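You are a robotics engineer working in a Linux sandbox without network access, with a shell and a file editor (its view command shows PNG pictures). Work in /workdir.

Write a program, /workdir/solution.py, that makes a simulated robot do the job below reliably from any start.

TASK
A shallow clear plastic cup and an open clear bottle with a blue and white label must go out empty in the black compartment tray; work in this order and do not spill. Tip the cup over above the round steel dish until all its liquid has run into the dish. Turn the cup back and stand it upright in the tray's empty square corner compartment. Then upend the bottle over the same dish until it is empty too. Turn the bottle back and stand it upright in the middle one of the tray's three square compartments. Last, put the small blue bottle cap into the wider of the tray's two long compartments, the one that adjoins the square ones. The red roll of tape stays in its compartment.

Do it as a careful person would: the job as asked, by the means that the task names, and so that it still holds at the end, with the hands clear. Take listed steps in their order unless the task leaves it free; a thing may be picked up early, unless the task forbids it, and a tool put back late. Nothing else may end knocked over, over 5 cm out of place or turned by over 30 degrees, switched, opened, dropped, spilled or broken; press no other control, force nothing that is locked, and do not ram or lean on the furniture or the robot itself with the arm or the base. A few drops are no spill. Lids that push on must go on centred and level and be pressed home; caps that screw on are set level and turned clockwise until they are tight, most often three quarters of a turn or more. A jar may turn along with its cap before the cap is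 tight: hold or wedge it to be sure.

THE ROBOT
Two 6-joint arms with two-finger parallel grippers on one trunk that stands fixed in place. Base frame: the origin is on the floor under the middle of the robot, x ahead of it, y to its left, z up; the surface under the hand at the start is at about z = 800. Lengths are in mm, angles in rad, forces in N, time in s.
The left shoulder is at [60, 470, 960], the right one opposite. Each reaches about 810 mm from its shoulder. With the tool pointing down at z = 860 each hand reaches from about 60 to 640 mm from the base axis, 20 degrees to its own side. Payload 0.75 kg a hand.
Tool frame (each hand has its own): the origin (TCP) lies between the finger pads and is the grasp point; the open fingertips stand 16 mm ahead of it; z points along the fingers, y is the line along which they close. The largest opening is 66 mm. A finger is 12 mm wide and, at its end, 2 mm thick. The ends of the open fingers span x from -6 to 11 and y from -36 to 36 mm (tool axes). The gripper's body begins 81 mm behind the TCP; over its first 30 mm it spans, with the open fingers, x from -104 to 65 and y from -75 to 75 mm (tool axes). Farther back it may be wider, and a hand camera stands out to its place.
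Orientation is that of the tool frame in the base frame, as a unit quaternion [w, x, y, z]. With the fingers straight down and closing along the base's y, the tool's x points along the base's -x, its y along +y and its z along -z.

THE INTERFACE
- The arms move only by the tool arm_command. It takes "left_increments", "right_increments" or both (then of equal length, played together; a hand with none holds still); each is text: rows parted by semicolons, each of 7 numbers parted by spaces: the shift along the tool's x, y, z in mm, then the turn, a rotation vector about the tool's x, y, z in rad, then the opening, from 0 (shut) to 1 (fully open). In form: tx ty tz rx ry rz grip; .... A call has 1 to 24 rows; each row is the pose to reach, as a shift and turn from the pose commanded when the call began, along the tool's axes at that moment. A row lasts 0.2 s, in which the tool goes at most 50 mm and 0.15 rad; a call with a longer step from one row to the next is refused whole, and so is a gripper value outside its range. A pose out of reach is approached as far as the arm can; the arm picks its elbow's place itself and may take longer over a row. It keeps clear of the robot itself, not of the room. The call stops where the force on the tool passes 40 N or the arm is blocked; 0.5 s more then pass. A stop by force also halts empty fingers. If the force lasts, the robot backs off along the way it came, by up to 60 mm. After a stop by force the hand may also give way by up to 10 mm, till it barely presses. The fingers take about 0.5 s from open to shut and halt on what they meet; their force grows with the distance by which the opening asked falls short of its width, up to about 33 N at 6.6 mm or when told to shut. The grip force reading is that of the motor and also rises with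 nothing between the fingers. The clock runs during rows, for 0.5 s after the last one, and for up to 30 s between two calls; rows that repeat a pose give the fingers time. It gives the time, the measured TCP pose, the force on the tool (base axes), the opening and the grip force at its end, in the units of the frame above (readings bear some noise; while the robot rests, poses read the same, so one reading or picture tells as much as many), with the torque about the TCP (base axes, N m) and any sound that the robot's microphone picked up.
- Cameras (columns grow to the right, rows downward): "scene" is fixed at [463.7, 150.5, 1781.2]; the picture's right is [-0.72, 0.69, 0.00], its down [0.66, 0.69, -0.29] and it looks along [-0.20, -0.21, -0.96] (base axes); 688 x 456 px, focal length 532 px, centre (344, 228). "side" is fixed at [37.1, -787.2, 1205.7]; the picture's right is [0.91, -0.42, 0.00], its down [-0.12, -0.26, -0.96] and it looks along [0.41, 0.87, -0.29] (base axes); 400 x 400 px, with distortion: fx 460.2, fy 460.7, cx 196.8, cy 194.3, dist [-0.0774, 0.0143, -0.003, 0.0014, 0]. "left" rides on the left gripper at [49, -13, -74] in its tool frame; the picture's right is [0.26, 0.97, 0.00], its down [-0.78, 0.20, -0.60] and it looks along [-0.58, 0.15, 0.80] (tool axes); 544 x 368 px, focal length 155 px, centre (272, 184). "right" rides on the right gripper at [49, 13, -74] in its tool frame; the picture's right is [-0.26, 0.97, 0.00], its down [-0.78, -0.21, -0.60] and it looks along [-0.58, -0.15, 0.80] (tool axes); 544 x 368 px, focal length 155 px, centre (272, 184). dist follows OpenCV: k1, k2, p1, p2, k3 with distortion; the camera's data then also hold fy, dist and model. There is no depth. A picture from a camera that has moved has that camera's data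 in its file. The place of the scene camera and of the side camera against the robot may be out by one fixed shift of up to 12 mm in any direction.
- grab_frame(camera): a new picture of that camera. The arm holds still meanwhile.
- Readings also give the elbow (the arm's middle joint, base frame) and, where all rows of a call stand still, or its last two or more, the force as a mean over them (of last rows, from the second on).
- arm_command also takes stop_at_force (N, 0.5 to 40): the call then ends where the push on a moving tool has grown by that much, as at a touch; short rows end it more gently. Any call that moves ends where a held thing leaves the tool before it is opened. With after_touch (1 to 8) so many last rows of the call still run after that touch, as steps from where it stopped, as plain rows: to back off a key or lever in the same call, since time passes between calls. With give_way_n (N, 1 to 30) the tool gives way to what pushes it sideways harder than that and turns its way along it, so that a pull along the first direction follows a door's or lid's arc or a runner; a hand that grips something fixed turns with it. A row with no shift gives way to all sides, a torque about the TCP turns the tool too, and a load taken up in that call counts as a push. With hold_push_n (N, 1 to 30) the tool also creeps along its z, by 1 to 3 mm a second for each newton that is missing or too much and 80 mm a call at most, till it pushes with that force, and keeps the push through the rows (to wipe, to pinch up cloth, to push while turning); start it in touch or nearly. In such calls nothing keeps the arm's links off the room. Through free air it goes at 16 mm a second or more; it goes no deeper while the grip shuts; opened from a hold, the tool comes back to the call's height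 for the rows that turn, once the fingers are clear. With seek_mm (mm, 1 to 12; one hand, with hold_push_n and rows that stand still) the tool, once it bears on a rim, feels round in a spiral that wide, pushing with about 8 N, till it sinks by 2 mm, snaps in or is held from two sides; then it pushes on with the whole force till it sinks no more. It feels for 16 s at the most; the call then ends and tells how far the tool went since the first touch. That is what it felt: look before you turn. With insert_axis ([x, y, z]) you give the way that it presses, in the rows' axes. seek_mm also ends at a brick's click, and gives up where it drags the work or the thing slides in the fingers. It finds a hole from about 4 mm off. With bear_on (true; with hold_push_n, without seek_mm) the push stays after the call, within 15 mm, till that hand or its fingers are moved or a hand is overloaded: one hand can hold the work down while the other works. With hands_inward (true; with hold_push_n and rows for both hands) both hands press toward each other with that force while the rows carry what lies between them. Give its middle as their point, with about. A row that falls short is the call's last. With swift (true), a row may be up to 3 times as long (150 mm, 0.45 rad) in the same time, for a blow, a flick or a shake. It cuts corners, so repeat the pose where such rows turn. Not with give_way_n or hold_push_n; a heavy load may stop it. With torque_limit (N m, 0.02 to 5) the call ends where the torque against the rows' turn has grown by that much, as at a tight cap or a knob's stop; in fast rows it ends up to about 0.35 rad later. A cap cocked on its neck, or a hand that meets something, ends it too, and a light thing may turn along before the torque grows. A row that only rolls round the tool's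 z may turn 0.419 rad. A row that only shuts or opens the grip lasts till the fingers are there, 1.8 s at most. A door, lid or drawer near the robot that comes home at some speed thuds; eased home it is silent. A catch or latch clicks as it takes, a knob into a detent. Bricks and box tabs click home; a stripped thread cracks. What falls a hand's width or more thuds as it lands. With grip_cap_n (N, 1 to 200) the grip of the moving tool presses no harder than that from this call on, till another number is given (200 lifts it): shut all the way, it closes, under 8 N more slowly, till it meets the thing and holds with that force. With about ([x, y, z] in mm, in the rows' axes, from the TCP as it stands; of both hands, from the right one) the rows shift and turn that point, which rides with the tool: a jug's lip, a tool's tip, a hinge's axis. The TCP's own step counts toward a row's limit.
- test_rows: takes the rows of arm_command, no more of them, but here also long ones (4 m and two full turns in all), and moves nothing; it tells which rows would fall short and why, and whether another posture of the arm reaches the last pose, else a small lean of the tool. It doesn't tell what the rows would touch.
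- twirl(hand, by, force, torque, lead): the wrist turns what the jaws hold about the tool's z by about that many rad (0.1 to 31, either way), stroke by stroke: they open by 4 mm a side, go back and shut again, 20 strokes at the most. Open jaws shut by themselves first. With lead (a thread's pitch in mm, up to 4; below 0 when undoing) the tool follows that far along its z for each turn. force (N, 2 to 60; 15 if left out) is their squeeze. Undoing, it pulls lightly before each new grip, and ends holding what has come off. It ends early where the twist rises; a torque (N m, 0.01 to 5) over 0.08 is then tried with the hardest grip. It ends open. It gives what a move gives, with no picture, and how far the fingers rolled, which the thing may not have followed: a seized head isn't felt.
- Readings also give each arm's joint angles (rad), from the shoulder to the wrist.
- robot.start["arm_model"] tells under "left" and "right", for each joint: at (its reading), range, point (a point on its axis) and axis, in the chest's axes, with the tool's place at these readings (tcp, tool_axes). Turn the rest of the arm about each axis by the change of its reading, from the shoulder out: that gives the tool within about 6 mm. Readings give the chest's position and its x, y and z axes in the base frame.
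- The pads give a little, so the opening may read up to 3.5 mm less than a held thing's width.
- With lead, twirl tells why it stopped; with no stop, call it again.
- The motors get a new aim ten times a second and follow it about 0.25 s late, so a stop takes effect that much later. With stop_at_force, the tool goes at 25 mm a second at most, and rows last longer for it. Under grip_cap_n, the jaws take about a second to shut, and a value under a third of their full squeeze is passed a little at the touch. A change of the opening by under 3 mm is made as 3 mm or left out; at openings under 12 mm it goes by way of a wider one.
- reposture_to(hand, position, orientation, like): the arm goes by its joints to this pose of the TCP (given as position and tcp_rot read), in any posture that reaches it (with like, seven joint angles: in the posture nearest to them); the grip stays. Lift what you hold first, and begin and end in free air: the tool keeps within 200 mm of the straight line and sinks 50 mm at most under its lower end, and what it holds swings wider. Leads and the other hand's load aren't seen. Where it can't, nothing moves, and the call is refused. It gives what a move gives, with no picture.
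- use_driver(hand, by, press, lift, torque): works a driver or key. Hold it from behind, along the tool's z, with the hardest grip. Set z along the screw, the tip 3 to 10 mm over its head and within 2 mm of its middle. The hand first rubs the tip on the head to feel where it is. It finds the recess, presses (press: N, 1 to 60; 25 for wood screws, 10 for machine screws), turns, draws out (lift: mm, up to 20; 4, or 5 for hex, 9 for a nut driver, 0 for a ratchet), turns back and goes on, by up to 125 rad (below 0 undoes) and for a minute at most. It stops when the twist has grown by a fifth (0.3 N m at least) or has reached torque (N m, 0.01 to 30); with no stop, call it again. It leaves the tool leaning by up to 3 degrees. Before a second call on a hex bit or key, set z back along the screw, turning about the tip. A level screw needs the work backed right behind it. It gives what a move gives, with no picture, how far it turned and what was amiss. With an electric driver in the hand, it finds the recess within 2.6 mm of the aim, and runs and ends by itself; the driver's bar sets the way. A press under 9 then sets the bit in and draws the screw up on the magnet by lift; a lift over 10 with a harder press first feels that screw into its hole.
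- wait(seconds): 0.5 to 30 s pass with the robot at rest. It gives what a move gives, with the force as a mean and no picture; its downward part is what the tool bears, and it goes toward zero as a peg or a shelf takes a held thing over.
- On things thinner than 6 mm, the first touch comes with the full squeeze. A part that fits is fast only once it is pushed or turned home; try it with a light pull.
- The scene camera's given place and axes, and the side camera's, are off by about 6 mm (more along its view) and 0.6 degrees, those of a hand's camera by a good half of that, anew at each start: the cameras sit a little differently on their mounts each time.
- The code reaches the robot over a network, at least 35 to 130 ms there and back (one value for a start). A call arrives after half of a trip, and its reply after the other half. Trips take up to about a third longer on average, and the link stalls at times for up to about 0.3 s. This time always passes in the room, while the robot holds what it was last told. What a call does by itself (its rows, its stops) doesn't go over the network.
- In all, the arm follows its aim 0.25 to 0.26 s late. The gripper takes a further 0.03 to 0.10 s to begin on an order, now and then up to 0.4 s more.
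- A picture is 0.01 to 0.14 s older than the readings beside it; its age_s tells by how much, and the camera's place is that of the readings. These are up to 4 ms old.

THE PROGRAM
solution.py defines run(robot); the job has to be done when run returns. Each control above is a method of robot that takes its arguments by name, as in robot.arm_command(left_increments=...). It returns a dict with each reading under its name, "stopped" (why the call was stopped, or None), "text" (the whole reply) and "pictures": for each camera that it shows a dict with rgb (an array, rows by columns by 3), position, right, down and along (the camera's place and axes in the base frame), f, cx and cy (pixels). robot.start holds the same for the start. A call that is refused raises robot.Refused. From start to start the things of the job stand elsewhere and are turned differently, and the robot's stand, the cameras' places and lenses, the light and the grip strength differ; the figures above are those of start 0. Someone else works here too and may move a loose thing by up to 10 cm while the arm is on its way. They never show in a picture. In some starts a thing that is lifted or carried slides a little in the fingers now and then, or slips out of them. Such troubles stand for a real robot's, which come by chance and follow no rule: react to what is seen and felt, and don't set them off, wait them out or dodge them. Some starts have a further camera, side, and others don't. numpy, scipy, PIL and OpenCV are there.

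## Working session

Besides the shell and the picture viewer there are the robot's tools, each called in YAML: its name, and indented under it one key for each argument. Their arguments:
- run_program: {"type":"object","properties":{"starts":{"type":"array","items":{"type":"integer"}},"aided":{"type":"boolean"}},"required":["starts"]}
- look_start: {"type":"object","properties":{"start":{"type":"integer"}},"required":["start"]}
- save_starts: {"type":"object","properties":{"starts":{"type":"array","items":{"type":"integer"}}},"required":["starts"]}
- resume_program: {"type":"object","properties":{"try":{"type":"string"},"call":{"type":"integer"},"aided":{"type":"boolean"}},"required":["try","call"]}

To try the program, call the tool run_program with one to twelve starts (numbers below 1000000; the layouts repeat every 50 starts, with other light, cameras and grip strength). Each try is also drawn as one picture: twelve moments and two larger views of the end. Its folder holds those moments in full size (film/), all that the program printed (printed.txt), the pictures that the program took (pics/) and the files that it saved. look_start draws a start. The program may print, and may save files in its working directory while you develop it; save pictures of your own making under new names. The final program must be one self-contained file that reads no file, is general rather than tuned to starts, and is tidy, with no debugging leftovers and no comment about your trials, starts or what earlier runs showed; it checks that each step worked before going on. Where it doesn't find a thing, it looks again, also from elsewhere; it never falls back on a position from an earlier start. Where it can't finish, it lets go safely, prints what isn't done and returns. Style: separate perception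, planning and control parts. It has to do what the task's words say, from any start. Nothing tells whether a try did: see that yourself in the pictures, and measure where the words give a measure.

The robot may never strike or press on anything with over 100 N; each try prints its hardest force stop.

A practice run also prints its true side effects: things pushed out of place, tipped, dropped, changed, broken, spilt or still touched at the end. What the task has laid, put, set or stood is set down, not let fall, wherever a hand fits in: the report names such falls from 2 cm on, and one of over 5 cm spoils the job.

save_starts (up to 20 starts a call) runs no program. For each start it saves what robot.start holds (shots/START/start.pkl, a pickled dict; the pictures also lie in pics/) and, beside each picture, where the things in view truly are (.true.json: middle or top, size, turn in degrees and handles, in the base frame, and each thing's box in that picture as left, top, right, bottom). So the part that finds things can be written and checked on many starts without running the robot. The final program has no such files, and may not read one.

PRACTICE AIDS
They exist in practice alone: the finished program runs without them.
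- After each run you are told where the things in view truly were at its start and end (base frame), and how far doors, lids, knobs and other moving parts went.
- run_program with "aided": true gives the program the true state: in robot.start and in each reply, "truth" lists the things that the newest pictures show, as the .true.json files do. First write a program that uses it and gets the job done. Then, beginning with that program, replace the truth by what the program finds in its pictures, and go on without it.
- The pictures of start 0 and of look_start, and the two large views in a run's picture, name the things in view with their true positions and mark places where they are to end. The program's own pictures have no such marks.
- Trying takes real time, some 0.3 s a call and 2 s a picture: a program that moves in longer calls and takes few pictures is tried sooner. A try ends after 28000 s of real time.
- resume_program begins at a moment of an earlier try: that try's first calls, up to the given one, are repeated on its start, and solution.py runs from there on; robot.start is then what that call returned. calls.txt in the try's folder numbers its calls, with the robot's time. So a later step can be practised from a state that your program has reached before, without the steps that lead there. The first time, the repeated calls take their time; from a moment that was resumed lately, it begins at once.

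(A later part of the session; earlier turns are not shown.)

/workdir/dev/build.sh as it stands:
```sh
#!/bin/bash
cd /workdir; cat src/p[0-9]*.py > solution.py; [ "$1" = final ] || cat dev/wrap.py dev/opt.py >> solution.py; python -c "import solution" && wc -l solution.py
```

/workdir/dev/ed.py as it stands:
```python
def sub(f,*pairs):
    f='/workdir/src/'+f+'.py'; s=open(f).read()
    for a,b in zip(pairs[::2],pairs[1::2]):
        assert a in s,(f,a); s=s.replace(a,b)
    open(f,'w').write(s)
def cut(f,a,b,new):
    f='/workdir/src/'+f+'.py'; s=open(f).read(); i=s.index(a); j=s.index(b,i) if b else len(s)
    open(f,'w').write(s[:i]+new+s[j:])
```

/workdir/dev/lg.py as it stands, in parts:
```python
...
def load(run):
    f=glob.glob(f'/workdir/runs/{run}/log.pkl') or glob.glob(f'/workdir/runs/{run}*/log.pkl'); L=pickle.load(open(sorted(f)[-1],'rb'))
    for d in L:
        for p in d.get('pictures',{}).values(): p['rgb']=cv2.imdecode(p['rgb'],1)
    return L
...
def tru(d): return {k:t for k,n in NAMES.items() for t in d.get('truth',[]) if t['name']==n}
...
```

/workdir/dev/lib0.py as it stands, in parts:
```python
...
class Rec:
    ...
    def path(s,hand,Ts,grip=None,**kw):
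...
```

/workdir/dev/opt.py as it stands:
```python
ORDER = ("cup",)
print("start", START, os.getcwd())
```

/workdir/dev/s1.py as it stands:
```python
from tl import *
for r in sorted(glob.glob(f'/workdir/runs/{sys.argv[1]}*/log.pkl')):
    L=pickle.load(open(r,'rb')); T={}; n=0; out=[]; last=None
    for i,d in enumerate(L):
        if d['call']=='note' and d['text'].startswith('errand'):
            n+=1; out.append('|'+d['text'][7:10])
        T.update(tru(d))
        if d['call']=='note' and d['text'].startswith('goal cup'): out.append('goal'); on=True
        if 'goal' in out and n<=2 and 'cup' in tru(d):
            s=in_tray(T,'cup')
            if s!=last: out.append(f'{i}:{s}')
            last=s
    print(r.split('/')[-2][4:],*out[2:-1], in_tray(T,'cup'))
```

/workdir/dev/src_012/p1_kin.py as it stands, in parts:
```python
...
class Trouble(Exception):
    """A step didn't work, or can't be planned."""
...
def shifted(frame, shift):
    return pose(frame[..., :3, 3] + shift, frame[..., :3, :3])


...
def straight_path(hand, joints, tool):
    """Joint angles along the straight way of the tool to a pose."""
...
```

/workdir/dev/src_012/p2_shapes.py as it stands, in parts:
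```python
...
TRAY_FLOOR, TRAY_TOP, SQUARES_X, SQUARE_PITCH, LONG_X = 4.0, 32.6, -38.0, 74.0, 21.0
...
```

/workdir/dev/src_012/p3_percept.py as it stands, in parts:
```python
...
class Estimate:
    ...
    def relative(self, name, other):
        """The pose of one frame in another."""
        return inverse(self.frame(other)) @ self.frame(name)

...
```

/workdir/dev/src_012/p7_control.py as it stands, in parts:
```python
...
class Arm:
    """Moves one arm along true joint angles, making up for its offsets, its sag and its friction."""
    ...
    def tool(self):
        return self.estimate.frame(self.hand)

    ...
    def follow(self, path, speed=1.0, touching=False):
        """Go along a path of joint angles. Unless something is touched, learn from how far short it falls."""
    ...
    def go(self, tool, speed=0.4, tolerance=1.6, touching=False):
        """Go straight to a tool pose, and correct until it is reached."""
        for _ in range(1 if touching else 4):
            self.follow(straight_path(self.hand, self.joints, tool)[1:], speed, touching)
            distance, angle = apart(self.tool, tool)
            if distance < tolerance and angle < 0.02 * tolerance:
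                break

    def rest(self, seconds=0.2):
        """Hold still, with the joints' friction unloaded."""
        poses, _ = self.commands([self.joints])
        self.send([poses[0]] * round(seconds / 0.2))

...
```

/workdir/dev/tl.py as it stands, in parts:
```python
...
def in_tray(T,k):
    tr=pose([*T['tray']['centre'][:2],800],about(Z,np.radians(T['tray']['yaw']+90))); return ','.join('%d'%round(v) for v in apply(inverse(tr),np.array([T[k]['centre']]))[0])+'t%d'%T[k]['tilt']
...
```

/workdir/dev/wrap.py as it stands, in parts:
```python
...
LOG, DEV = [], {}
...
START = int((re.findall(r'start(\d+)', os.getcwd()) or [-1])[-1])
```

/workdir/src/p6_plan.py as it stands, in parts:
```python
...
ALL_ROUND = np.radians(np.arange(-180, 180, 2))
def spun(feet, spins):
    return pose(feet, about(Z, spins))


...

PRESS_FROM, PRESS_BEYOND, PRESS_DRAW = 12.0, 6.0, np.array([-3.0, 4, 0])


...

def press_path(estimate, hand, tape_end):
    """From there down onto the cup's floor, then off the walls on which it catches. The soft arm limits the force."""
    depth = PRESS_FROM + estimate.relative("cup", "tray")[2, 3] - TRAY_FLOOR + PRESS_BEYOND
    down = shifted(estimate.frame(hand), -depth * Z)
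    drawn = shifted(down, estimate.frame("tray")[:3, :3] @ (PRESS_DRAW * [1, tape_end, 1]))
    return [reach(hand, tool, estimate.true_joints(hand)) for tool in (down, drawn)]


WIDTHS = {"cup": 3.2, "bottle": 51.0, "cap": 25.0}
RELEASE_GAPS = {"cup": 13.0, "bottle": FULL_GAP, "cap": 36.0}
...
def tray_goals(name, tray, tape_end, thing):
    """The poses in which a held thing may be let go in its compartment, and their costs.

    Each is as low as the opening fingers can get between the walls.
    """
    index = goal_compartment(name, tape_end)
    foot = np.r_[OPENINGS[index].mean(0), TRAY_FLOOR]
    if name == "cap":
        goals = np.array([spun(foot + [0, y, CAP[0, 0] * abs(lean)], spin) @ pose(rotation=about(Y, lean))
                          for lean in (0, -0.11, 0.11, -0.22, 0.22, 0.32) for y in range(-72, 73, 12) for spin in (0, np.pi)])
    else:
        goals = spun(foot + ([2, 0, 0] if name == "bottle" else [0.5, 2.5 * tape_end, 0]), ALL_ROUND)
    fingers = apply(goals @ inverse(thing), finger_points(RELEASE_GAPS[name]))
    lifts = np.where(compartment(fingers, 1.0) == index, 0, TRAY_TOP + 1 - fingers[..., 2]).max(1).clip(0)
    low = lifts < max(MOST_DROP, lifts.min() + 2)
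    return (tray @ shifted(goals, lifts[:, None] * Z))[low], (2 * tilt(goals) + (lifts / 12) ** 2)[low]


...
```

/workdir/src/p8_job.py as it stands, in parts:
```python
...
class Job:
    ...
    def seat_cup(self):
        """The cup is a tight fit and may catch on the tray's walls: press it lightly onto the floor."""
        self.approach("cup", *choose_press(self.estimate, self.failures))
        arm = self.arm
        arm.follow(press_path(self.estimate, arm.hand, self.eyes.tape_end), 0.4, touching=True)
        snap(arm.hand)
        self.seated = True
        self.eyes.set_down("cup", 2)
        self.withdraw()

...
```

run_program:
  starts: [17,20,126,127,129,130,132,10]
  aided: true

```text
start 17: the program ran to its end; ended at 143 s after 69 calls; force stops 0; side effects: none; picture: runs/013_start17/film.png
truly, at the start (base frame, mm): clear scrap cup middle [291.0, 257.0, 816.0], turned 24.0 degrees; steel dish middle [358.0, 68.0, 818.0], turned 104.0 degrees; tray top [297.0, -56.0, 804.0], turned -90.0 degrees; alcohol bottle middle [465.0, 279.0, 874.0], turned 71.0 degrees; tray top [297.0, -130.0, 804.0], turned -90.0 degrees; lid middle [440.0, 110.0, 808.0], turned -90.0 degrees; tray top [356.0, -130.0, 804.0], turned -90.0 degrees; parts tray middle [335.0, -130.0, 817.0], turned -90.0 degrees; insulating tape middle [297.0, -204.0, 813.0], turned -90.0 degrees; arming switch middle [529.0, 370.0, 840.0], slid to 0.0 (shut 0.0, open 10.0); pitch stick middle [573.0, 367.0, 851.0], turned to 0.0 degrees (shut -26.0, open 26.0); flight battery middle [535.0, 150.0, 814.0], turned -90.0 degrees; blue battery plug middle [535.0, 22.0, 804.0], turned 0.0 degrees; radio power switch middle [577.0, 415.0, 840.0], slid to 0.0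 (shut 0.0, open 10.0); throttle stick middle [564.0, 453.0, 849.0], turned to -26.0 degrees (shut -26.0, open 26.0); radio transmitter middle [569.0, 410.0, 818.0], turned -90.0 degrees
truly, at the end (base frame, mm): clear scrap cup middle [294.0, -56.0, 822.0], turned 154.0 degrees; steel dish middle [358.0, 68.0, 818.0], turned 104.0 degrees; tray top [296.0, -57.0, 804.0], turned -90.0 degrees; alcohol bottle middle [465.0, 279.0, 874.0], turned 71.0 degrees; tray top [296.0, -131.0, 804.0], turned -90.0 degrees; lid middle [440.0, 110.0, 808.0], turned -90.0 degrees; tray top [356.0, -131.0, 804.0], turned -90.0 degrees; tail tricopter motor middle [577.0, -433.0, 866.0], turned to -0.0 degrees (shut 0.0, open 360.0); throttle stick middle [564.0, 453.0, 849.0], turned to -26.0 degrees (shut -26.0, open 26.0); arming switch middle [529.0, 370.0, 840.0], slid to 0.0 (shut 0.0, open 10.0); flight battery middle [440.0, -610.0, 814.0], turned -90.0 degrees; radio power switch middle [577.0, 415.0, 840.0], slid to 0.0 (shut 0.0, open 10.0); pitch stick middle [573.0, 367.0, 851.0], turned to 0.0 degrees (shut -26.0, open 26.0); clockwise spare propeller middle [340.0, -610.0, 803.0], turned -78.0 degrees; anticlockwise spare propeller middle [280.0, -610.0, 803.0], turned -96.0 degrees; radio transmitter middle [569.0, 410.0, 818.0], turned -90.0 degrees
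truly, parts that move: arming switch slides from 0 (shut) to 10 (open) mm: 0 at the start, 0 to 0 on the way, 0 at the end; pitch stick turns from -26 (shut) to 26 (open) degrees: 0 at the start, 0 to 0 on the way, 0 at the end; radio power switch slides from 0 (shut) to 10 (open) mm: 0 at the start, 0 to 0 on the way, 0 at the end; throttle stick turns from -26 (shut) to 26 (open) degrees: -26 at the start, -26 to -26 on the way, -26 at the end; tail tricopter motor turns from 0 (shut) to 360 (open) degrees: -0 at the start, -0 to -0 on the way, -0 at the end; front left motor turns from 0 (shut) to 360 (open) degrees: -0 at the start, -0 to -0 on the way, -0 at the end; right tricopter motor turns from 0 (shut) to 360 (open) degrees: -0 at the start, -0 to -0 on the way, -0 at the end
start 17 /workdir/runs/013_start17
Done.

start 20: the program ran to its end; ended at 147 s after 71 calls; force stops 0; side effects: none; picture: runs/013_start20/film.png
truly, at the start (base frame, mm): clear scrap cup middle [448.0, 219.0, 816.0], turned 131.0 degrees; steel dish middle [331.0, 22.0, 818.0], turned 115.0 degrees; tray top [347.0, -156.0, 804.0], turned -90.0 degrees; alcohol bottle middle [497.0, 111.0, 874.0], turned -154.0 degrees; tray top [347.0, -230.0, 804.0], turned -90.0 degrees; lid middle [490.0, 10.0, 808.0], turned -90.0 degrees; tray top [406.0, -230.0, 804.0], turned -90.0 degrees; parts tray middle [385.0, -230.0, 817.0], turned -90.0 degrees; insulating tape middle [347.0, -304.0, 813.0], turned -90.0 degrees; flight battery middle [585.0, 50.0, 814.0], turned -90.0 degrees; blue battery plug middle [585.0, -78.0, 804.0], turned 0.0 degrees
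truly, at the end (base frame, mm): clear scrap cup middle [345.0, -153.0, 824.0], turned -167.0 degrees; steel dish middle [331.0, 22.0, 818.0], turned 115.0 degrees; tray top [347.0, -155.0, 804.0], turned -90.0 degrees; alcohol bottle middle [497.0, 111.0, 874.0], turned -154.0 degrees; tray top [347.0, -229.0, 804.0], turned -90.0 degrees; lid middle [490.0, 10.0, 808.0], turned -90.0 degrees; tray top [406.0, -229.0, 804.0], turned -90.0 degrees; marker pen middle [330.0, 610.0, 809.0], turned -80.0 degrees; insulating tape middle [347.0, -303.0, 813.0], turned -90.0 degrees; tail tricopter motor middle [627.0, -533.0, 866.0], turned to -0.0 degrees (shut 0.0, open 360.0); parts tray middle [385.0, -229.0, 817.0], turned -90.0 degrees; clockwise spare propeller middle [390.0, -710.0, 803.0], turned -78.0 degrees; anticlockwise spare propeller middle [330.0, -710.0, 803.0], turned -96.0 degrees; flight battery middle [490.0, -710.0, 814.0], turned -90.0 degrees; radio transmitter middle [619.0, 310.0, 818.0], turned -90.0 degrees; flight battery middle [590.0, -710.0, 814.0], turned -90.0 degrees
truly, parts that move: tail tricopter motor turns from 0 (shut) to 360 (open) degrees: -0 at the start, -0 to -0 on the way, -0 at the end; right tricopter motor turns from 0 (shut) to 360 (open) degrees: -0 at the start, -0 to -0 on the way, -0 at the end; arming switch slides from 0 (shut) to 10 (open) mm: 0 at the start, 0 to 0 on the way, 0 at the end; flight camera turns from 0 (shut) to 50 (open) degrees: 17 at the start, 17 to 17 on the way, 17 at the end; front left motor turns from 0 (shut) to 360 (open) degrees: -0 at the start, -0 to -0 on the way, -0 at the end
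start 20 /workdir/runs/013_start20
Done.

start 126: the program ran to its end; ended at 147 s after 69 calls; force stops 0; side effects: none; picture: runs/013_start126/film.png
truly, at the start (base frame, mm): clear scrap cup middle [332.0, 170.0, 816.0], turned -71.0 degrees; steel dish middle [335.0, -22.0, 818.0], turned -97.0 degrees; tray top [297.0, -156.0, 804.0], turned -90.0 degrees; alcohol bottle middle [447.0, 121.0, 874.0], turned 168.0 degrees; tray top [297.0, -230.0, 804.0], turned -90.0 degrees; lid middle [440.0, 10.0, 808.0], turned -90.0 degrees; tray top [356.0, -230.0, 804.0], turned -90.0 degrees; parts tray middle [335.0, -230.0, 817.0], turned -90.0 degrees; insulating tape middle [297.0, -304.0, 813.0], turned -90.0 degrees; blue battery plug middle [535.0, -78.0, 804.0], turned 0.0 degrees; flight battery middle [535.0, 50.0, 814.0], turned -90.0 degrees; red lead of the blue battery middle [546.0, -25.0, 804.0]; arming switch middle [529.0, 270.0, 840.0], slid to 0.0 (shut 0.0, open 10.0); black lead of the blue battery middle [556.0, -25.0, 803.0]; right tricopter motor middle [610.0, -279.0, 822.0], turned to -0.0 degrees (shut 0.0, open 360.0); pitch stick middle [573.0, 267.0, 851.0], turned to 0.0 degrees (shut -26.0, open 26.0)
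truly, at the end (base frame, mm): clear scrap cup middle [287.0, -152.0, 824.0], turned 120.0 degrees; steel dish middle [335.0, -22.0, 818.0], turned -97.0 degrees; tray top [289.0, -154.0, 804.0], turned -89.0 degrees; alcohol bottle middle [447.0, 121.0, 874.0], turned 168.0 degrees; tray top [291.0, -228.0, 804.0], turned -89.0 degrees; lid middle [440.0, 10.0, 808.0], turned -90.0 degrees; tray top [350.0, -227.0, 804.0], turned -89.0 degrees; stubby screwdriver middle [410.0, 570.0, 816.0], turned -110.0 degrees; tail tricopter motor middle [577.0, -533.0, 866.0], turned to -0.0 degrees (shut 0.0, open 360.0); beeper switch middle [529.0, 360.0, 840.0], slid to 0.0 (shut 0.0, open 10.0); circuit board middle [515.0, 480.0, 804.0], turned -90.0 degrees; throttle stick middle [564.0, 353.0, 849.0], turned to -26.0 degrees (shut -26.0, open 26.0); marker pen middle [280.0, 610.0, 809.0], turned -80.0 degrees; insulating tape middle [294.0, -303.0, 813.0], turned -89.0 degrees; arming switch middle [529.0, 270.0, 840.0], slid to 0.0 (shut 0.0, open 10.0); radio transmitter middle [569.0, 310.0, 818.0], turned -90.0 degrees
truly, parts that move: arming switch slides from 0 (shut) to 10 (open) mm: 0 at the start, 0 to 0 on the way, 0 at the end; right tricopter motor turns from 0 (shut) to 360 (open) degrees: -0 at the start, -0 to -0 on the way, -0 at the end; pitch stick turns from -26 (shut) to 26 (open) degrees: 0 at the start, 0 to 0 on the way, 0 at the end; tail tricopter motor turns from 0 (shut) to 360 (open) degrees: -0 at the start, -0 to -0 on the way, -0 at the end; beeper switch slides from 0 (shut) to 10 (open) mm: 0 at the start, 0 to 0 on the way, 0 at the end; throttle stick turns from -26 (shut) to 26 (open) degrees: -26 at the start, -26 to -26 on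 the way, -26 at the end
start 126 /workdir/runs/013_start126
Done.

start 127: the program ran to its end; ended at 140 s after 68 calls; force stops 0; side effects: none; picture: runs/013_start127/film.png
truly, at the start (base frame, mm): clear scrap cup middle [308.0, 215.0, 816.0], turned -33.0 degrees; steel dish middle [345.0, 67.0, 818.0], turned -173.0 degrees; tray top [297.0, -56.0, 804.0], turned -90.0 degrees; alcohol bottle middle [469.0, 271.0, 874.0], turned 2.0 degrees; tray top [297.0, -130.0, 804.0], turned -90.0 degrees; lid middle [440.0, 110.0, 808.0], turned -90.0 degrees; tray top [356.0, -130.0, 804.0], turned -90.0 degrees; parts tray middle [335.0, -130.0, 817.0], turned -90.0 degrees; insulating tape middle [297.0, -204.0, 813.0], turned -90.0 degrees; arming switch middle [529.0, 370.0, 840.0], slid to 0.0 (shut 0.0, open 10.0); pitch stick middle [573.0, 367.0, 851.0], turned to 0.0 degrees (shut -26.0, open 26.0); flight battery middle [535.0, 150.0, 814.0], turned -90.0 degrees; throttle stick middle [564.0, 453.0, 849.0], turned to -26.0 degrees (shut -26.0, open 26.0); blue battery plug middle [535.0, 22.0, 804.0], turned 0.0 degrees; radio transmitter middle [569.0, 410.0, 818.0], turned -90.0 degrees; red lead of the blue battery middle [546.0, 75.0, 804.0]
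truly, at the end (base frame, mm): clear scrap cup middle [294.0, -55.0, 822.0], turned 129.0 degrees; steel dish middle [345.0, 67.0, 818.0], turned -173.0 degrees; tray top [296.0, -56.0, 804.0], turned -90.0 degrees; alcohol bottle middle [469.0, 271.0, 874.0], turned 2.0 degrees; tray top [296.0, -130.0, 804.0], turned -90.0 degrees; lid middle [440.0, 110.0, 808.0], turned -90.0 degrees; tray top [355.0, -130.0, 804.0], turned -90.0 degrees; tail tricopter motor middle [577.0, -433.0, 866.0], turned to -0.0 degrees (shut 0.0, open 360.0); throttle stick middle [564.0, 453.0, 849.0], turned to -26.0 degrees (shut -26.0, open 26.0); arming switch middle [529.0, 370.0, 840.0], slid to 0.0 (shut 0.0, open 10.0); flight battery middle [440.0, -610.0, 814.0], turned -90.0 degrees; clockwise spare propeller middle [340.0, -610.0, 803.0], turned -78.0 degrees; pitch stick middle [573.0, 367.0, 851.0], turned to 0.0 degrees (shut -26.0, open 26.0); anticlockwise spare propeller middle [280.0, -610.0, 803.0], turned -96.0 degrees; radio transmitter middle [569.0, 410.0, 818.0], turned -90.0 degrees; circuit board middle [515.0, 580.0, 804.0], turned -90.0 degrees
truly, parts that move: arming switch slides from 0 (shut) to 10 (open) mm: 0 at the start, 0 to 0 on the way, 0 at the end; pitch stick turns from -26 (shut) to 26 (open) degrees: 0 at the start, 0 to 0 on the way, 0 at the end; throttle stick turns from -26 (shut) to 26 (open) degrees: -26 at the start, -26 to -26 on the way, -26 at the end; tail tricopter motor turns from 0 (shut) to 360 (open) degrees: -0 at the start, -0 to -0 on the way, -0 at the end; right tricopter motor turns from 0 (shut) to 360 (open) degrees: -0 at the start, -0 to -0 on the way, -0 at the end
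start 127 /workdir/runs/013_start127
Done.

start 129: the program ran to its end; ended at 138 s after 66 calls; force stops 0; side effects: none; picture: runs/013_start129/film.png
truly, at the start (base frame, mm): clear scrap cup middle [268.0, 372.0, 816.0], turned -63.0 degrees; steel dish middle [341.0, 71.0, 818.0], turned 82.0 degrees; tray top [297.0, -56.0, 804.0], turned -90.0 degrees; alcohol bottle middle [387.0, 259.0, 874.0], turned 25.0 degrees; tray top [297.0, -130.0, 804.0], turned -90.0 degrees; lid middle [440.0, 110.0, 808.0], turned -90.0 degrees; tray top [356.0, -130.0, 804.0], turned -90.0 degrees; parts tray middle [335.0, -130.0, 817.0], turned -90.0 degrees; insulating tape middle [297.0, -204.0, 813.0], turned -90.0 degrees; blue battery plug middle [535.0, 22.0, 804.0], turned 0.0 degrees; red lead of the blue battery middle [546.0, 75.0, 804.0]; black lead of the blue battery middle [556.0, 75.0, 803.0]; flight battery middle [535.0, 150.0, 814.0], turned -90.0 degrees; arming switch middle [529.0, 370.0, 840.0], slid to 0.0 (shut 0.0, open 10.0); pitch stick middle [573.0, 367.0, 851.0], turned to 0.0 degrees (shut -26.0, open 26.0); right tricopter motor middle [610.0, -179.0, 822.0], turned to -0.0 degrees (shut 0.0, open 360.0)
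truly, at the end (base frame, mm): clear scrap cup middle [295.0, -55.0, 824.0], turned 20.0 degrees; steel dish middle [341.0, 71.0, 818.0], turned 82.0 degrees; tray top [296.0, -57.0, 804.0], turned -90.0 degrees; alcohol bottle middle [387.0, 259.0, 874.0], turned 25.0 degrees; tray top [296.0, -131.0, 804.0], turned -90.0 degrees; lid middle [440.0, 110.0, 808.0], turned -90.0 degrees; tray top [356.0, -131.0, 804.0], turned -90.0 degrees; beeper switch middle [529.0, 460.0, 840.0], slid to 0.0 (shut 0.0, open 10.0); tail tricopter motor middle [577.0, -433.0, 866.0], turned to -0.0 degrees (shut 0.0, open 360.0); throttle stick middle [564.0, 453.0, 849.0], turned to -26.0 degrees (shut -26.0, open 26.0); arming switch middle [529.0, 370.0, 840.0], slid to 0.0 (shut 0.0, open 10.0); flight battery middle [440.0, -610.0, 814.0], turned -90.0 degrees; clockwise spare propeller middle [340.0, -610.0, 803.0], turned -78.0 degrees; pitch stick middle [573.0, 367.0, 851.0], turned to 0.0 degrees (shut -26.0, open 26.0); radio power switch middle [577.0, 415.0, 840.0], slid to 0.0 (shut 0.0, open 10.0); anticlockwise spare propeller middle [280.0, -610.0, 803.0], turned -96.0 degrees
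truly, parts that move: arming switch slides from 0 (shut) to 10 (open) mm: 0 at the start, 0 to 0 on the way, 0 at the end; pitch stick turns from -26 (shut) to 26 (open) degrees: 0 at the start, 0 to 0 on the way, 0 at the end; right tricopter motor turns from 0 (shut) to 360 (open) degrees: -0 at the start, -0 to -0 on the way, -0 at the end; throttle stick turns from -26 (shut) to 26 (open) degrees: -26 at the start, -26 to -26 on the way, -26 at the end; radio power switch slides from 0 (shut) to 10 (open) mm: 0 at the start, 0 to 0 on the way, 0 at the end; beeper switch slides from 0 (shut) to 10 (open) mm: 0 at the start, 0 to 0 on the way, 0 at the end; tail tricopter motor turns from 0 (shut) to 360 (open) degrees: -0 at the start, -0 to -0 on the way, -0 at the end
start 129 /workdir/runs/013_start129
Done.

start 130: the program ran to its end; ended at 145 s after 72 calls; force stops 0; side effects: none; picture: runs/013_start130/film.png
truly, at the start (base frame, mm): clear scrap cup middle [323.0, 216.0, 816.0], turned -142.0 degrees; steel dish middle [356.0, -8.0, 818.0], turned -144.0 degrees; tray top [347.0, -156.0, 804.0], turned -90.0 degrees; alcohol bottle middle [458.0, 138.0, 874.0], turned 108.0 degrees; tray top [347.0, -230.0, 804.0], turned -90.0 degrees; lid middle [490.0, 10.0, 808.0], turned -90.0 degrees; tray top [406.0, -230.0, 804.0], turned -90.0 degrees; parts tray middle [385.0, -230.0, 817.0], turned -90.0 degrees; insulating tape middle [347.0, -304.0, 813.0], turned -90.0 degrees; flight battery middle [585.0, 50.0, 814.0], turned -90.0 degrees; blue battery plug middle [585.0, -78.0, 804.0], turned 0.0 degrees; arming switch middle [579.0, 270.0, 840.0], slid to 0.0 (shut 0.0, open 10.0); red lead of the blue battery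 middle [596.0, -25.0, 804.0]; black lead of the blue battery middle [606.0, -25.0, 803.0]
truly, at the end (base frame, mm): clear scrap cup middle [342.0, -154.0, 823.0], turned 47.0 degrees; steel dish middle [356.0, -8.0, 818.0], turned -144.0 degrees; tray top [344.0, -155.0, 804.0], turned -89.0 degrees; alcohol bottle middle [458.0, 138.0, 874.0], turned 108.0 degrees; tray top [345.0, -229.0, 804.0], turned -89.0 degrees; lid middle [490.0, 10.0, 808.0], turned -90.0 degrees; tray top [404.0, -229.0, 804.0], turned -89.0 degrees; stubby screwdriver middle [460.0, 570.0, 816.0], turned -110.0 degrees; marker pen middle [330.0, 610.0, 809.0], turned -80.0 degrees; insulating tape middle [346.0, -304.0, 813.0], turned -89.0 degrees; tail tricopter motor middle [627.0, -533.0, 866.0], turned to -0.0 degrees (shut 0.0, open 360.0); circuit board middle [565.0, 480.0, 804.0], turned -90.0 degrees; throttle stick middle [614.0, 353.0, 849.0], turned to -26.0 degrees (shut -26.0, open 26.0); anticlockwise spare propeller middle [330.0, -710.0, 803.0], turned -96.0 degrees; parts tray middle [383.0, -229.0, 817.0], turned -89.0 degrees; clockwise spare propeller middle [390.0, -710.0, 803.0], turned -78.0 degrees
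truly, parts that move: arming switch slides from 0 (shut) to 10 (open) mm: 0 at the start, 0 to 0 on the way, 0 at the end; tail tricopter motor turns from 0 (shut) to 360 (open) degrees: -0 at the start, -0 to -0 on the way, -0 at the end; throttle stick turns from -26 (shut) to 26 (open) degrees: -26 at the start, -26 to -26 on the way, -26 at the end; pitch stick turns from -26 (shut) to 26 (open) degrees: 0 at the start, 0 to 0 on the way, 0 at the end; radio power switch slides from 0 (shut) to 10 (open) mm: 0 at the start, 0 to 0 on the way, 0 at the end; right tricopter motor turns from 0 (shut) to 360 (open) degrees: -0 at the start, -0 to -0 on the way, -0 at the end
start 130 /workdir/runs/013_start130
Done.

start 132: the program ran to its end; ended at 145 s after 69 calls; force stops 0; side effects: none; picture: runs/013_start132/film.png
truly, at the start (base frame, mm): clear scrap cup middle [323.0, 331.0, 816.0], turned 49.0 degrees; steel dish middle [300.0, 39.0, 818.0], turned -74.0 degrees; tray top [297.0, -106.0, 804.0], turned -90.0 degrees; alcohol bottle middle [424.0, 176.0, 874.0], turned -138.0 degrees; tray top [297.0, -180.0, 804.0], turned -90.0 degrees; lid middle [440.0, 60.0, 808.0], turned -90.0 degrees; tray top [356.0, -180.0, 804.0], turned -90.0 degrees; parts tray middle [335.0, -180.0, 817.0], turned -90.0 degrees; arming switch middle [529.0, 320.0, 840.0], slid to 0.0 (shut 0.0, open 10.0); insulating tape middle [297.0, -254.0, 813.0], turned -90.0 degrees; pitch stick middle [573.0, 317.0, 851.0], turned to 0.0 degrees (shut -26.0, open 26.0); flight battery middle [535.0, 100.0, 814.0], turned -90.0 degrees; beeper switch middle [529.0, 410.0, 840.0], slid to 0.0 (shut 0.0, open 10.0); throttle stick middle [564.0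, 403.0, 849.0], turned to -26.0 degrees (shut -26.0, open 26.0); radio transmitter middle [569.0, 360.0, 818.0], turned -90.0 degrees; blue battery plug middle [535.0, -29.0, 804.0], turned 0.0 degrees
truly, at the end (base frame, mm): clear scrap cup middle [294.0, -105.0, 822.0], turned 154.0 degrees; steel dish middle [300.0, 39.0, 818.0], turned -74.0 degrees; tray top [296.0, -107.0, 804.0], turned -90.0 degrees; alcohol bottle middle [424.0, 176.0, 874.0], turned -138.0 degrees; tray top [296.0, -181.0, 804.0], turned -90.0 degrees; lid middle [440.0, 60.0, 808.0], turned -90.0 degrees; tray top [355.0, -180.0, 804.0], turned -90.0 degrees; tail tricopter motor middle [577.0, -483.0, 866.0], turned to -0.0 degrees (shut 0.0, open 360.0); beeper switch middle [529.0, 410.0, 840.0], slid to 0.0 (shut 0.0, open 10.0); throttle stick middle [564.0, 403.0, 849.0], turned to -26.0 degrees (shut -26.0, open 26.0); stubby screwdriver middle [410.0, 620.0, 816.0], turned -110.0 degrees; arming switch middle [529.0, 320.0, 840.0], slid to 0.0 (shut 0.0, open 10.0); circuit board middle [515.0, 530.0, 804.0], turned -90.0 degrees; flight battery middle [440.0, -660.0, 814.0], turned -90.0 degrees; pitch stick middle [573.0, 317.0, 851.0], turned to 0.0 degrees (shut -26.0, open 26.0); clockwise spare propeller middle [340.0, -660.0, 803.0], turned -78.0 degrees
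truly, parts that move: arming switch slides from 0 (shut) to 10 (open) mm: 0 at the start, 0 to 0 on the way, 0 at the end; pitch stick turns from -26 (shut) to 26 (open) degrees: 0 at the start, 0 to 0 on the way, 0 at the end; beeper switch slides from 0 (shut) to 10 (open) mm: 0 at the start, 0 to 0 on the way, 0 at the end; throttle stick turns from -26 (shut) to 26 (open) degrees: -26 at the start, -26 to -26 on the way, -26 at the end; tail tricopter motor turns from 0 (shut) to 360 (open) degrees: -0 at the start, -0 to -0 on the way, -0 at the end; right tricopter motor turns from 0 (shut) to 360 (open) degrees: -0 at the start, -0 to -0 on the way, -0 at the end
start 132 /workdir/runs/013_start132
Done.

start 10: the program ran to its end; ended at 145 s after 71 calls; force stops 0; side effects: none; picture: runs/013_start10/film.png
truly, at the start (base frame, mm): clear scrap cup middle [426.0, 208.0, 816.0], turned 73.0 degrees; steel dish middle [336.0, -44.0, 818.0], turned -4.0 degrees; tray top [297.0, -156.0, 804.0], turned -90.0 degrees; alcohol bottle middle [294.0, 150.0, 874.0], turned 83.0 degrees; tray top [297.0, -230.0, 804.0], turned -90.0 degrees; lid middle [440.0, 10.0, 808.0], turned -90.0 degrees; tray top [356.0, -230.0, 804.0], turned -90.0 degrees; parts tray middle [335.0, -230.0, 817.0], turned -90.0 degrees; insulating tape middle [297.0, -304.0, 813.0], turned -90.0 degrees; flight battery middle [535.0, 50.0, 814.0], turned -90.0 degrees; blue battery plug middle [535.0, -79.0, 804.0], turned 0.0 degrees; red lead of the blue battery middle [546.0, -25.0, 804.0]; pitch stick middle [573.0, 267.0, 851.0], turned to 0.0 degrees (shut -26.0, open 26.0); black lead of the blue battery middle [556.0, -25.0, 803.0]; radio transmitter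 middle [569.0, 310.0, 818.0], turned -90.0 degrees; throttle stick middle [564.0, 353.0, 849.0], turned to -26.0 degrees (shut -26.0, open 26.0)
truly, at the end (base frame, mm): clear scrap cup middle [295.0, -154.0, 821.0], turned 129.0 degrees; steel dish middle [336.0, -44.0, 818.0], turned -4.0 degrees; tray top [297.0, -156.0, 804.0], turned -90.0 degrees; alcohol bottle middle [294.0, 150.0, 874.0], turned 83.0 degrees; tray top [297.0, -230.0, 804.0], turned -90.0 degrees; lid middle [440.0, 10.0, 808.0], turned -90.0 degrees; tray top [356.0, -230.0, 804.0], turned -90.0 degrees; stubby screwdriver middle [410.0, 570.0, 816.0], turned -110.0 degrees; tail tricopter motor middle [577.0, -533.0, 866.0], turned to -0.0 degrees (shut 0.0, open 360.0); circuit board middle [515.0, 480.0, 804.0], turned -90.0 degrees; throttle stick middle [564.0, 353.0, 849.0], turned to -26.0 degrees (shut -26.0, open 26.0); marker pen middle [280.0, 610.0, 809.0], turned -80.0 degrees; insulating tape middle [297.0, -304.0, 813.0], turned -90.0 degrees; pitch stick middle [573.0, 267.0, 851.0], turned to 0.0 degrees (shut -26.0, open 26.0); radio transmitter middle [569.0, 310.0, 818.0], turned -90.0 degrees; flight battery middle [440.0, -710.0, 814.0], turned -90.0 degrees
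truly, parts that move: pitch stick turns from -26 (shut) to 26 (open) degrees: 0 at the start, 0 to 0 on the way, 0 at the end; throttle stick turns from -26 (shut) to 26 (open) degrees: -26 at the start, -26 to -26 on the way, -26 at the end; tail tricopter motor turns from 0 (shut) to 360 (open) degrees: -0 at the start, -0 to -0 on the way, -0 at the end; arming switch slides from 0 (shut) to 10 (open) mm: 0 at the start, 0 to 0 on the way, 0 at the end; flight camera turns from 0 (shut) to 50 (open) degrees: 17 at the start, 17 to 17 on the way, 17 at the end; front left motor turns from 0 (shut) to 360 (open) degrees: -0 at the start, -0 to -0 on the way, -0 at the end; right tricopter motor turns from 0 (shut) to 360 (open) degrees: -0 at the start, -0 to -0 on the way, -0 at the end
start 10 /workdir/runs/013_start10
Done.
```

```bash
cd /workdir/dev; export OMP_NUM_THREADS=1 OPENBLAS_NUM_THREADS=1; python s1.py 013; python - <<'E'
from lg import *
for r in sorted(glob.glob('/workdir/runs/013*/log.pkl')):
    L=pickle.load(open(r,'rb')); T={}
    for d in L: T.update(tru(d))
    print(r.split('/')[-2], T['cup'])
E
```

```text
start10 58:-41,74,59t1 61:-40,75,37t2 62:-40,76,37t2 63:-40,75,28t1 65:-39,77,22t3 66:-39,76,22t3 |cup 83:-39,76,21t2 -40,76,21t2
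start126 54:-40,77,58t2 55:-40,76,57t2 56:-41,75,61t2 58:-41,75,62t2 59:-41,75,40t2 61:-42,75,29t1 62:-42,75,28t1 63:-38,75,26t0 64:-41,76,26t10 |cup 84:-42,76,24t7 -41,77,24t7
start127 52:-39,77,58t3 55:-40,78,39t3 56:-40,78,38t3 57:-39,76,29t1 59:-39,76,22t2 |cup -40,75,22t2
start129 54:-39,76,58t1 57:-40,76,40t1 59:-39,76,30t1 61:-38,76,25t2 |cup -39,76,24t2
start130 55:-41,76,58t2 58:-39,77,38t3 59:-39,76,41t2 61:-39,75,27t2 62:-41,75,31t1 63:-40,74,31t1 64:-40,75,30t2 66:-39,76,25t1 |cup 84:-39,76,23t1 -40,76,23t2
start132 54:-39,75,59t2 56:-39,75,58t2 57:-40,77,37t2 58:-41,76,37t2 59:-40,75,40t2 60:-40,75,38t2 61:-40,76,38t2 62:-41,74,29t1 63:-41,76,27t1 65:-40,76,22t2 |cup -40,75,22t2
start17 52:-41,76,58t1 53:-41,75,58t1 55:-41,76,39t1 56:-41,75,40t1 58:-41,74,30t1 60:-41,75,24t4 |cup 79:-41,75,22t4 80:-40,75,22t4 -40,75,22t3
start20 53:-40,76,59t2 56:-39,77,40t2 57:-40,76,40t2 59:-40,76,26t2 60:-40,75,28t1 62:-40,75,26t1 |cup -40,76,24t2
013_start10 {'name': 'clear scrap cup', 'centre': [295.0, -154.0, 821.0], 'size': [79.0, 77.0, 33.0], 'yaw': 129.0, 'tilt': 2, 'foot_top_z': [803.0, 839.0]}
013_start126 {'name': 'clear scrap cup', 'centre': [287.0, -152.0, 824.0], 'size': [79.0, 77.0, 33.0], 'yaw': 120.0, 'tilt': 7, 'foot_top_z': [802.0, 846.0]}
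013_start127 {'name': 'clear scrap cup', 'centre': [294.0, -55.0, 822.0], 'size': [79.0, 77.0, 33.0], 'yaw': 129.0, 'tilt': 2, 'foot_top_z': [804.0, 839.0]}
013_start129 {'name': 'clear scrap cup', 'centre': [295.0, -55.0, 824.0], 'size': [79.0, 77.0, 33.0], 'yaw': 20.0, 'tilt': 2, 'foot_top_z': [806.0, 843.0]}
013_start130 {'name': 'clear scrap cup', 'centre': [342.0, -154.0, 823.0], 'size': [79.0, 77.0, 33.0], 'yaw': 47.0, 'tilt': 2, 'foot_top_z': [806.0, 841.0]}
013_start132 {'name': 'clear scrap cup', 'centre': [294.0, -105.0, 822.0], 'size': [79.0, 77.0, 33.0], 'yaw': 154.0, 'tilt': 2, 'foot_top_z': [803.0, 840.0]}
013_start17 {'name': 'clear scrap cup', 'centre': [294.0, -56.0, 822.0], 'size': [79.0, 77.0, 33.0], 'yaw': 154.0, 'tilt': 3, 'foot_top_z': [803.0, 841.0]}
013_start20 {'name': 'clear scrap cup', 'centre': [345.0, -153.0, 824.0], 'size': [79.0, 77.0, 33.0], 'yaw': -167.0, 'tilt': 2, 'foot_top_z': [806.0, 842.0]}
```

```bash
cd /workdir/dev; export OMP_NUM_THREADS=1 OPENBLAS_NUM_THREADS=1; python - <<'E'
from tl import *
rows=[]
for r in sorted(glob.glob('/workdir/runs/0[01][01389]*/log.pkl')):
    if r.split('/')[-2][:3] not in ('008','009','010','011','013'): continue
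    L=pickle.load(open(r,'rb')); T={}
    for d in L: T.update(tru(d))
    if 'cup' in T and T['cup']['centre'][2]>818 and T['cup']['centre'][2]<830: rows.append((T['cup']['yaw']%180, r.split('/')[-2], T['cup']['yaw'], in_tray(T,'cup'), T['cup']['foot_top_z']))
for x in sorted(rows): print(*x)
E
```

```text
3.0 011_start17 -177.0 -38,76,24t2 [805.0, 842.0]
13.0 013_start20 -167.0 -40,76,24t2 [806.0, 842.0]
17.0 011_start20 -163.0 -38,76,24t2 [806.0, 843.0]
20.0 013_start129 20.0 -39,76,24t2 [806.0, 843.0]
25.0 011_start22 -155.0 -40,75,22t0 [806.0, 839.0]
26.0 009_start6 -154.0 -39,75,22t1 [805.0, 839.0]
38.0 009_start2 38.0 -40,76,25t4 [805.0, 845.0]
42.0 009_start3 -138.0 -40,75,26t0 [809.0, 842.0]
44.0 008_start3 -136.0 -39,75,26t5 [805.0, 846.0]
47.0 013_start130 47.0 -40,76,23t2 [806.0, 841.0]
48.0 010_start13 -132.0 -39,75,24t1 [807.0, 841.0]
52.0 011_start19 -128.0 -39,75,22t1 [805.0, 839.0]
77.0 010_start7 -103.0 -39,75,22t0 [805.0, 839.0]
77.0 011_start16 -103.0 -39,76,22t2 [804.0, 840.0]
77.0 011_start18 77.0 -39,76,22t1 [805.0, 839.0]
87.0 010_start9 -93.0 -38,77,25t4 [805.0, 846.0]
102.0 008_start1 -78.0 -39,76,22t2 [804.0, 840.0]
103.0 010_start12 103.0 -39,75,22t1 [805.0, 839.0]
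103.0 011_start15 -77.0 -39,75,22t1 [805.0, 839.0]
120.0 013_start126 120.0 -41,77,24t7 [802.0, 846.0]
129.0 010_start2 129.0 -40,76,22t3 [803.0, 841.0]
129.0 011_start14 -51.0 -39,75,22t1 [805.0, 839.0]
129.0 011_start23 129.0 -40,75,22t1 [804.0, 840.0]
129.0 013_start10 129.0 -40,76,21t2 [803.0, 839.0]
129.0 013_start127 129.0 -40,75,22t2 [804.0, 839.0]
140.0 010_start10 140.0 -38,76,26t2 [807.0, 844.0]
148.0 009_start5 148.0 -39,76,25t3 [806.0, 844.0]
154.0 008_start0 154.0 -42,74,24t7 [801.0, 847.0]
154.0 010_start8 154.0 -40,75,22t0 [806.0, 839.0]
154.0 011_start21 -26.0 -39,76,22t2 [803.0, 840.0]
154.0 013_start132 154.0 -40,75,22t2 [803.0, 840.0]
154.0 013_start17 154.0 -40,75,22t3 [803.0, 841.0]
171.0 010_start11 171.0 -40,75,26t1 [809.0, 843.0]
```

```bash
cd /workdir/dev; export OMP_NUM_THREADS=1 OPENBLAS_NUM_THREADS=1; python - <<'E'
from ed import *
sub('p6_plan','''PRESS_FROM, PRESS_BEYOND, PRESS_DRAW = 12.0, 6.0, np.array([-3.0, 4, 0])
''','''# The fingers press from this height above the cup's floor, and aim this far below it: the soft arm limits the force.
PRESS_FROM, PRESS_BEYOND = 12.0, 6.0
''','''        goals = spun(foot + ([2, 0, 0] if name == "bottle" else [0.5, 2.5 * tape_end, 0]), ALL_ROUND)''',
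'''        goals = spun(foot + ([2, 0, 0] if name == "bottle" else [2, 2 * tape_end, 0]), ALL_ROUND)''')
cut('p6_plan','def press_path','WIDTHS = {"cup": 3.2','')
sub('p8_job','''        arm.follow(press_path(self.estimate, arm.hand, self.eyes.tape_end), 0.4, touching=True)
''','''        depth = PRESS_FROM + self.estimate.relative("cup", "tray")[2, 3] - TRAY_FLOOR + PRESS_BEYOND
        arm.go(shifted(arm.tool, -depth * Z), touching=True)
''')
E
diff -r src_012 ../src; cat off.py | head -40; ls ../shots | wc -l; ls ../shots
```

```text
diff -r src_012/p6_plan.py ../src/p6_plan.py
142a143,146
> # The fingers press from this height above the cup's floor, and aim this far below it: the soft arm limits the force.
> PRESS_FROM, PRESS_BEYOND = 12.0, 6.0
> 
> 
147c151
<         tool = pose([25 * np.cos(pitch), 0, 12] - axes @ FINGERTIP, axes)
---
>         tool = pose([25 * np.cos(pitch), 0, PRESS_FROM] - axes @ FINGERTIP, axes)
177c181
<         goals = spun(foot + [2, 0, 0], ALL_ROUND) if name == "bottle" else spun(foot + [2, 2 * tape_end, 0], ALL_ROUND)
---
>         goals = spun(foot + ([2, 0, 0] if name == "bottle" else [2, 2 * tape_end, 0]), ALL_ROUND)
diff -r src_012/p8_job.py ../src/p8_job.py
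208c208
<         depth = 12 + self.estimate.relative("cup", "tray")[2, 3] - TRAY_FLOOR + 6
---
>         depth = PRESS_FROM + self.estimate.relative("cup", "tray")[2, 3] - TRAY_FLOOR + PRESS_BEYOND
import pickle, sys, glob, time
exec(''.join(open(f).read() for f in sorted(glob.glob('/workdir/src/p[0-9]*.py'))))
note=snap=logged=lambda *a:None
np.set_printoptions(precision=2,suppress=True,linewidth=200)
NAMES={'tray':'parts tray','dish':'steel dish','cap':'lid','cup':'clear scrap cup','bottle':'alcohol bottle'}
def true_xy(tr): return {k:np.array(t['centre'][:2]) for k,n in NAMES.items() for t in tr if t['name']==n}
def mont(ims,n,f='/workdir/dev/m1.png'):
    ims=list(ims); H=max(i.shape[0] for i in ims); W=max(i.shape[1] for i in ims)
    ims=[cv2.copyMakeBorder(i,0,H-i.shape[0],0,W-i.shape[1],0) for i in ims]
    while len(ims)%n: ims.append(ims[0]*0)
    cv2.imwrite(f,np.vstack([np.hstack(ims[j:j+n]) for j in range(0,len(ims),n)])[...,::-1])
def draw(m,rgb,z=2,mask=False):
    im=rgb.copy()
    if mask: im[m.hidden]=im[m.hidden]//2+np.uint8([60,0,0])
    im=cv2.resize(im,None,fx=z,fy=z,interpolation=cv2.INTER_CUBIC); views=m.views(m.estimate.mean)
    for name,edge in m.tracks:
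        u,n,s=m.picture.trace(edge,views[name]); st=m.picture.strength(edge.cue,u,n,s)
        for p,a in zip(u,st): cv2.circle(im,tuple(((p+.5)*z-.5).round().astype(int).tolist()),1,(0,255,0) if a>.35 else (255,0,255),-1)
    return im
def truth_est(start,W,s=.35):
    e=Estimate(start); e.reset('bench',[0]*6)
    for k,p in W.items(): e.attach(k,'bench',pose([*p,0]),[s,s,0,0,0,.001*(k=='tray')])
    e.attach('tape','tray',pose([-38,-74,4]),[.3,.3,0,0,0,0]); e.attach('cup pool','cup',pose(CUP_POOL[1]*Z),[0,0,3,0,0,0]); e.attach('bottle pool','bottle',pose(BOTTLE_POOL[1]*Z),[0,0,4,0,0,0])
    return e
def frames(run):
    L=pickle.load(open(f'/workdir/runs/{run}/log.pkl','rb')); last=None; out=[]
    for i,d in enumerate(L):
        if 'left_position' in d: last=d
        if d['call']=='grab_frame':
            for c,p in d['pictures'].items(): out.append((i,c,p,last))
    return L,out
def replay(run,stop=999,verbose=False,names=('tray','tape','dish','cap','cup','cup pool','bottle','bottle pool','front')):
    L,F=frames(run); e=truth_est(L[0],true_xy(L[0]['truth'])); out=[]
    for i,c,p,r in F:
        if c=='side' or i>stop: continue
        e.note(r); e.age_play(); pic=Picture(c,p); t=time.time()
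        m=Matcher(e,pic,[*names]+([c] if c in HANDS and e.gaps[c]>15 else [])); res=m.match(); e.mean,e.covariance=res.mean,res.covariance
        if verbose: print(i,c,'%.1fs'%(time.time()-t),'%.0f'%res.score,' '.join(f'{k}:{res.shares[k]:.2f}/{res.counts[k]}' for k in sorted(res.shares)))
        out.append(dict(i=i,c=c,p=p,pic=pic,m=m,res=res,cam=e.frame(c+' camera'),fr={k:e.frame(k) for k in names},im=draw(m,p['rgb'],1.5,True),q=e.joints.get(c),gap=e.gaps.get(c)))
    return e,out
40
0
1
10
11
12
13
14
15
16
17
18
19
2
20
21
22
23
24
25
26
27
28
29
3
30
31
32
33
34
35
36
37
38
39
4
5
6
7
8
9
```

```bash
cd /workdir/dev; export OMP_NUM_THREADS=1 OPENBLAS_NUM_THREADS=1; cat > inj.py <<'E'

# ---- fault injection (development only) ----
_note, _fol, PENDING = note, Arm.follow, []
def _shift(name, v):
    def act(*_): DEV['est'].bases[name] = shifted(DEV['est'].bases[name], [*v, 0]); _note('INJ shift', name, *v)
    return act
def _raw_jaws(arm, gap, rows=5):
    arm.gap = gap; arm.rest(rows * .2)
def stay(arm, path, a, k):
    """the thing stays behind at the lift"""
    _note('INJ stay'); _raw_jaws(arm, min(66, arm.width + 14)); _fol(arm, path, *a, **k); _raw_jaws(arm, 0, 7)
def drop(share):
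    def act(arm, path, a, k):
        n = max(int(share * len(path)), 1); _fol(arm, path[:n], *a, **k); _note('INJ drop', arm.tool[:3, 3])
        _raw_jaws(arm, min(66, arm.width + 20)); _raw_jaws(arm, 0, 7); raise Trouble('injected: it left the tool')
    return act
def slide(mm):
    def act(arm, path, a, k):
        _note('INJ slide', mm); _raw_jaws(arm, min(66, arm.width + 12))
        _fol(arm, straight_path(arm.hand, arm.joints, shifted(arm.tool, np.array(mm, float)))[1:], .4); _raw_jaws(arm, 0, 7); _fol(arm, path[-1:], *a, **k)
    return act
def late(name, v):
    def act(arm, path, a, k): _fol(arm, path, *a, **k); DEV['after_look'] = _shift(name, v)
    return act
_conf = Job.confirm
def _c(s, *a, **k):
    _conf(s, *a, **k); DEV.pop('after_look', lambda: 0)()
Job.confirm = _c
def note(*a):
    _note(*a)
    for f in TODO:
        if LOG[-1].get('text', '').startswith(f[0]):
            TODO.remove(f)
            if len(f) == 2: f[1]()
            else: PENDING.append([f[1], f[2]])
            break
def _f(arm, path, *a, **k):
    if PENDING and len(path) >= PENDING[0][0]: return PENDING.pop(0)[1](arm, path, a, k)
    _fol(arm, path, *a, **k)
Arm.follow = _f
E
cat > faults.py <<'E'
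TODO = {
 0: [('errand cup', _shift('cup', (60, -50))), ('errand bottle', _shift('bottle', (-40, 70))), ('errand cap', _shift('cap', (30, 30)))],
 1: [('gripped cup', _shift('dish', (50, 60))), ('pour bottle', _shift('tray', (40, -60)))],
 2: [('errand cup', _shift('cup', (-15, 12))), ('gripped bottle', _shift('dish', (14, -14))), ('errand bottle', _shift('bottle', (18, 10))), ('errand cap', _shift('cap', (-12, 14)))],
 3: [('gripped cup', 1, stay), ('gripped bottle', 1, stay), ('gripped cap', 1, stay)],
 4: [('gripped bottle', 1, slide((0, 0, 15))), ('gripped cap', 20, drop(.5))],
 7: [('errand cup', 20, late('cup', (30, 40))), ('errand bottle', 20, late('bottle', (40, -30))), ('errand cap', 20, late('cap', (-30, 40)))],
}.get(START, [])
E
cat inj.py faults.py > opt.py; ./build.sh
```

```text
1856 solution.py
```

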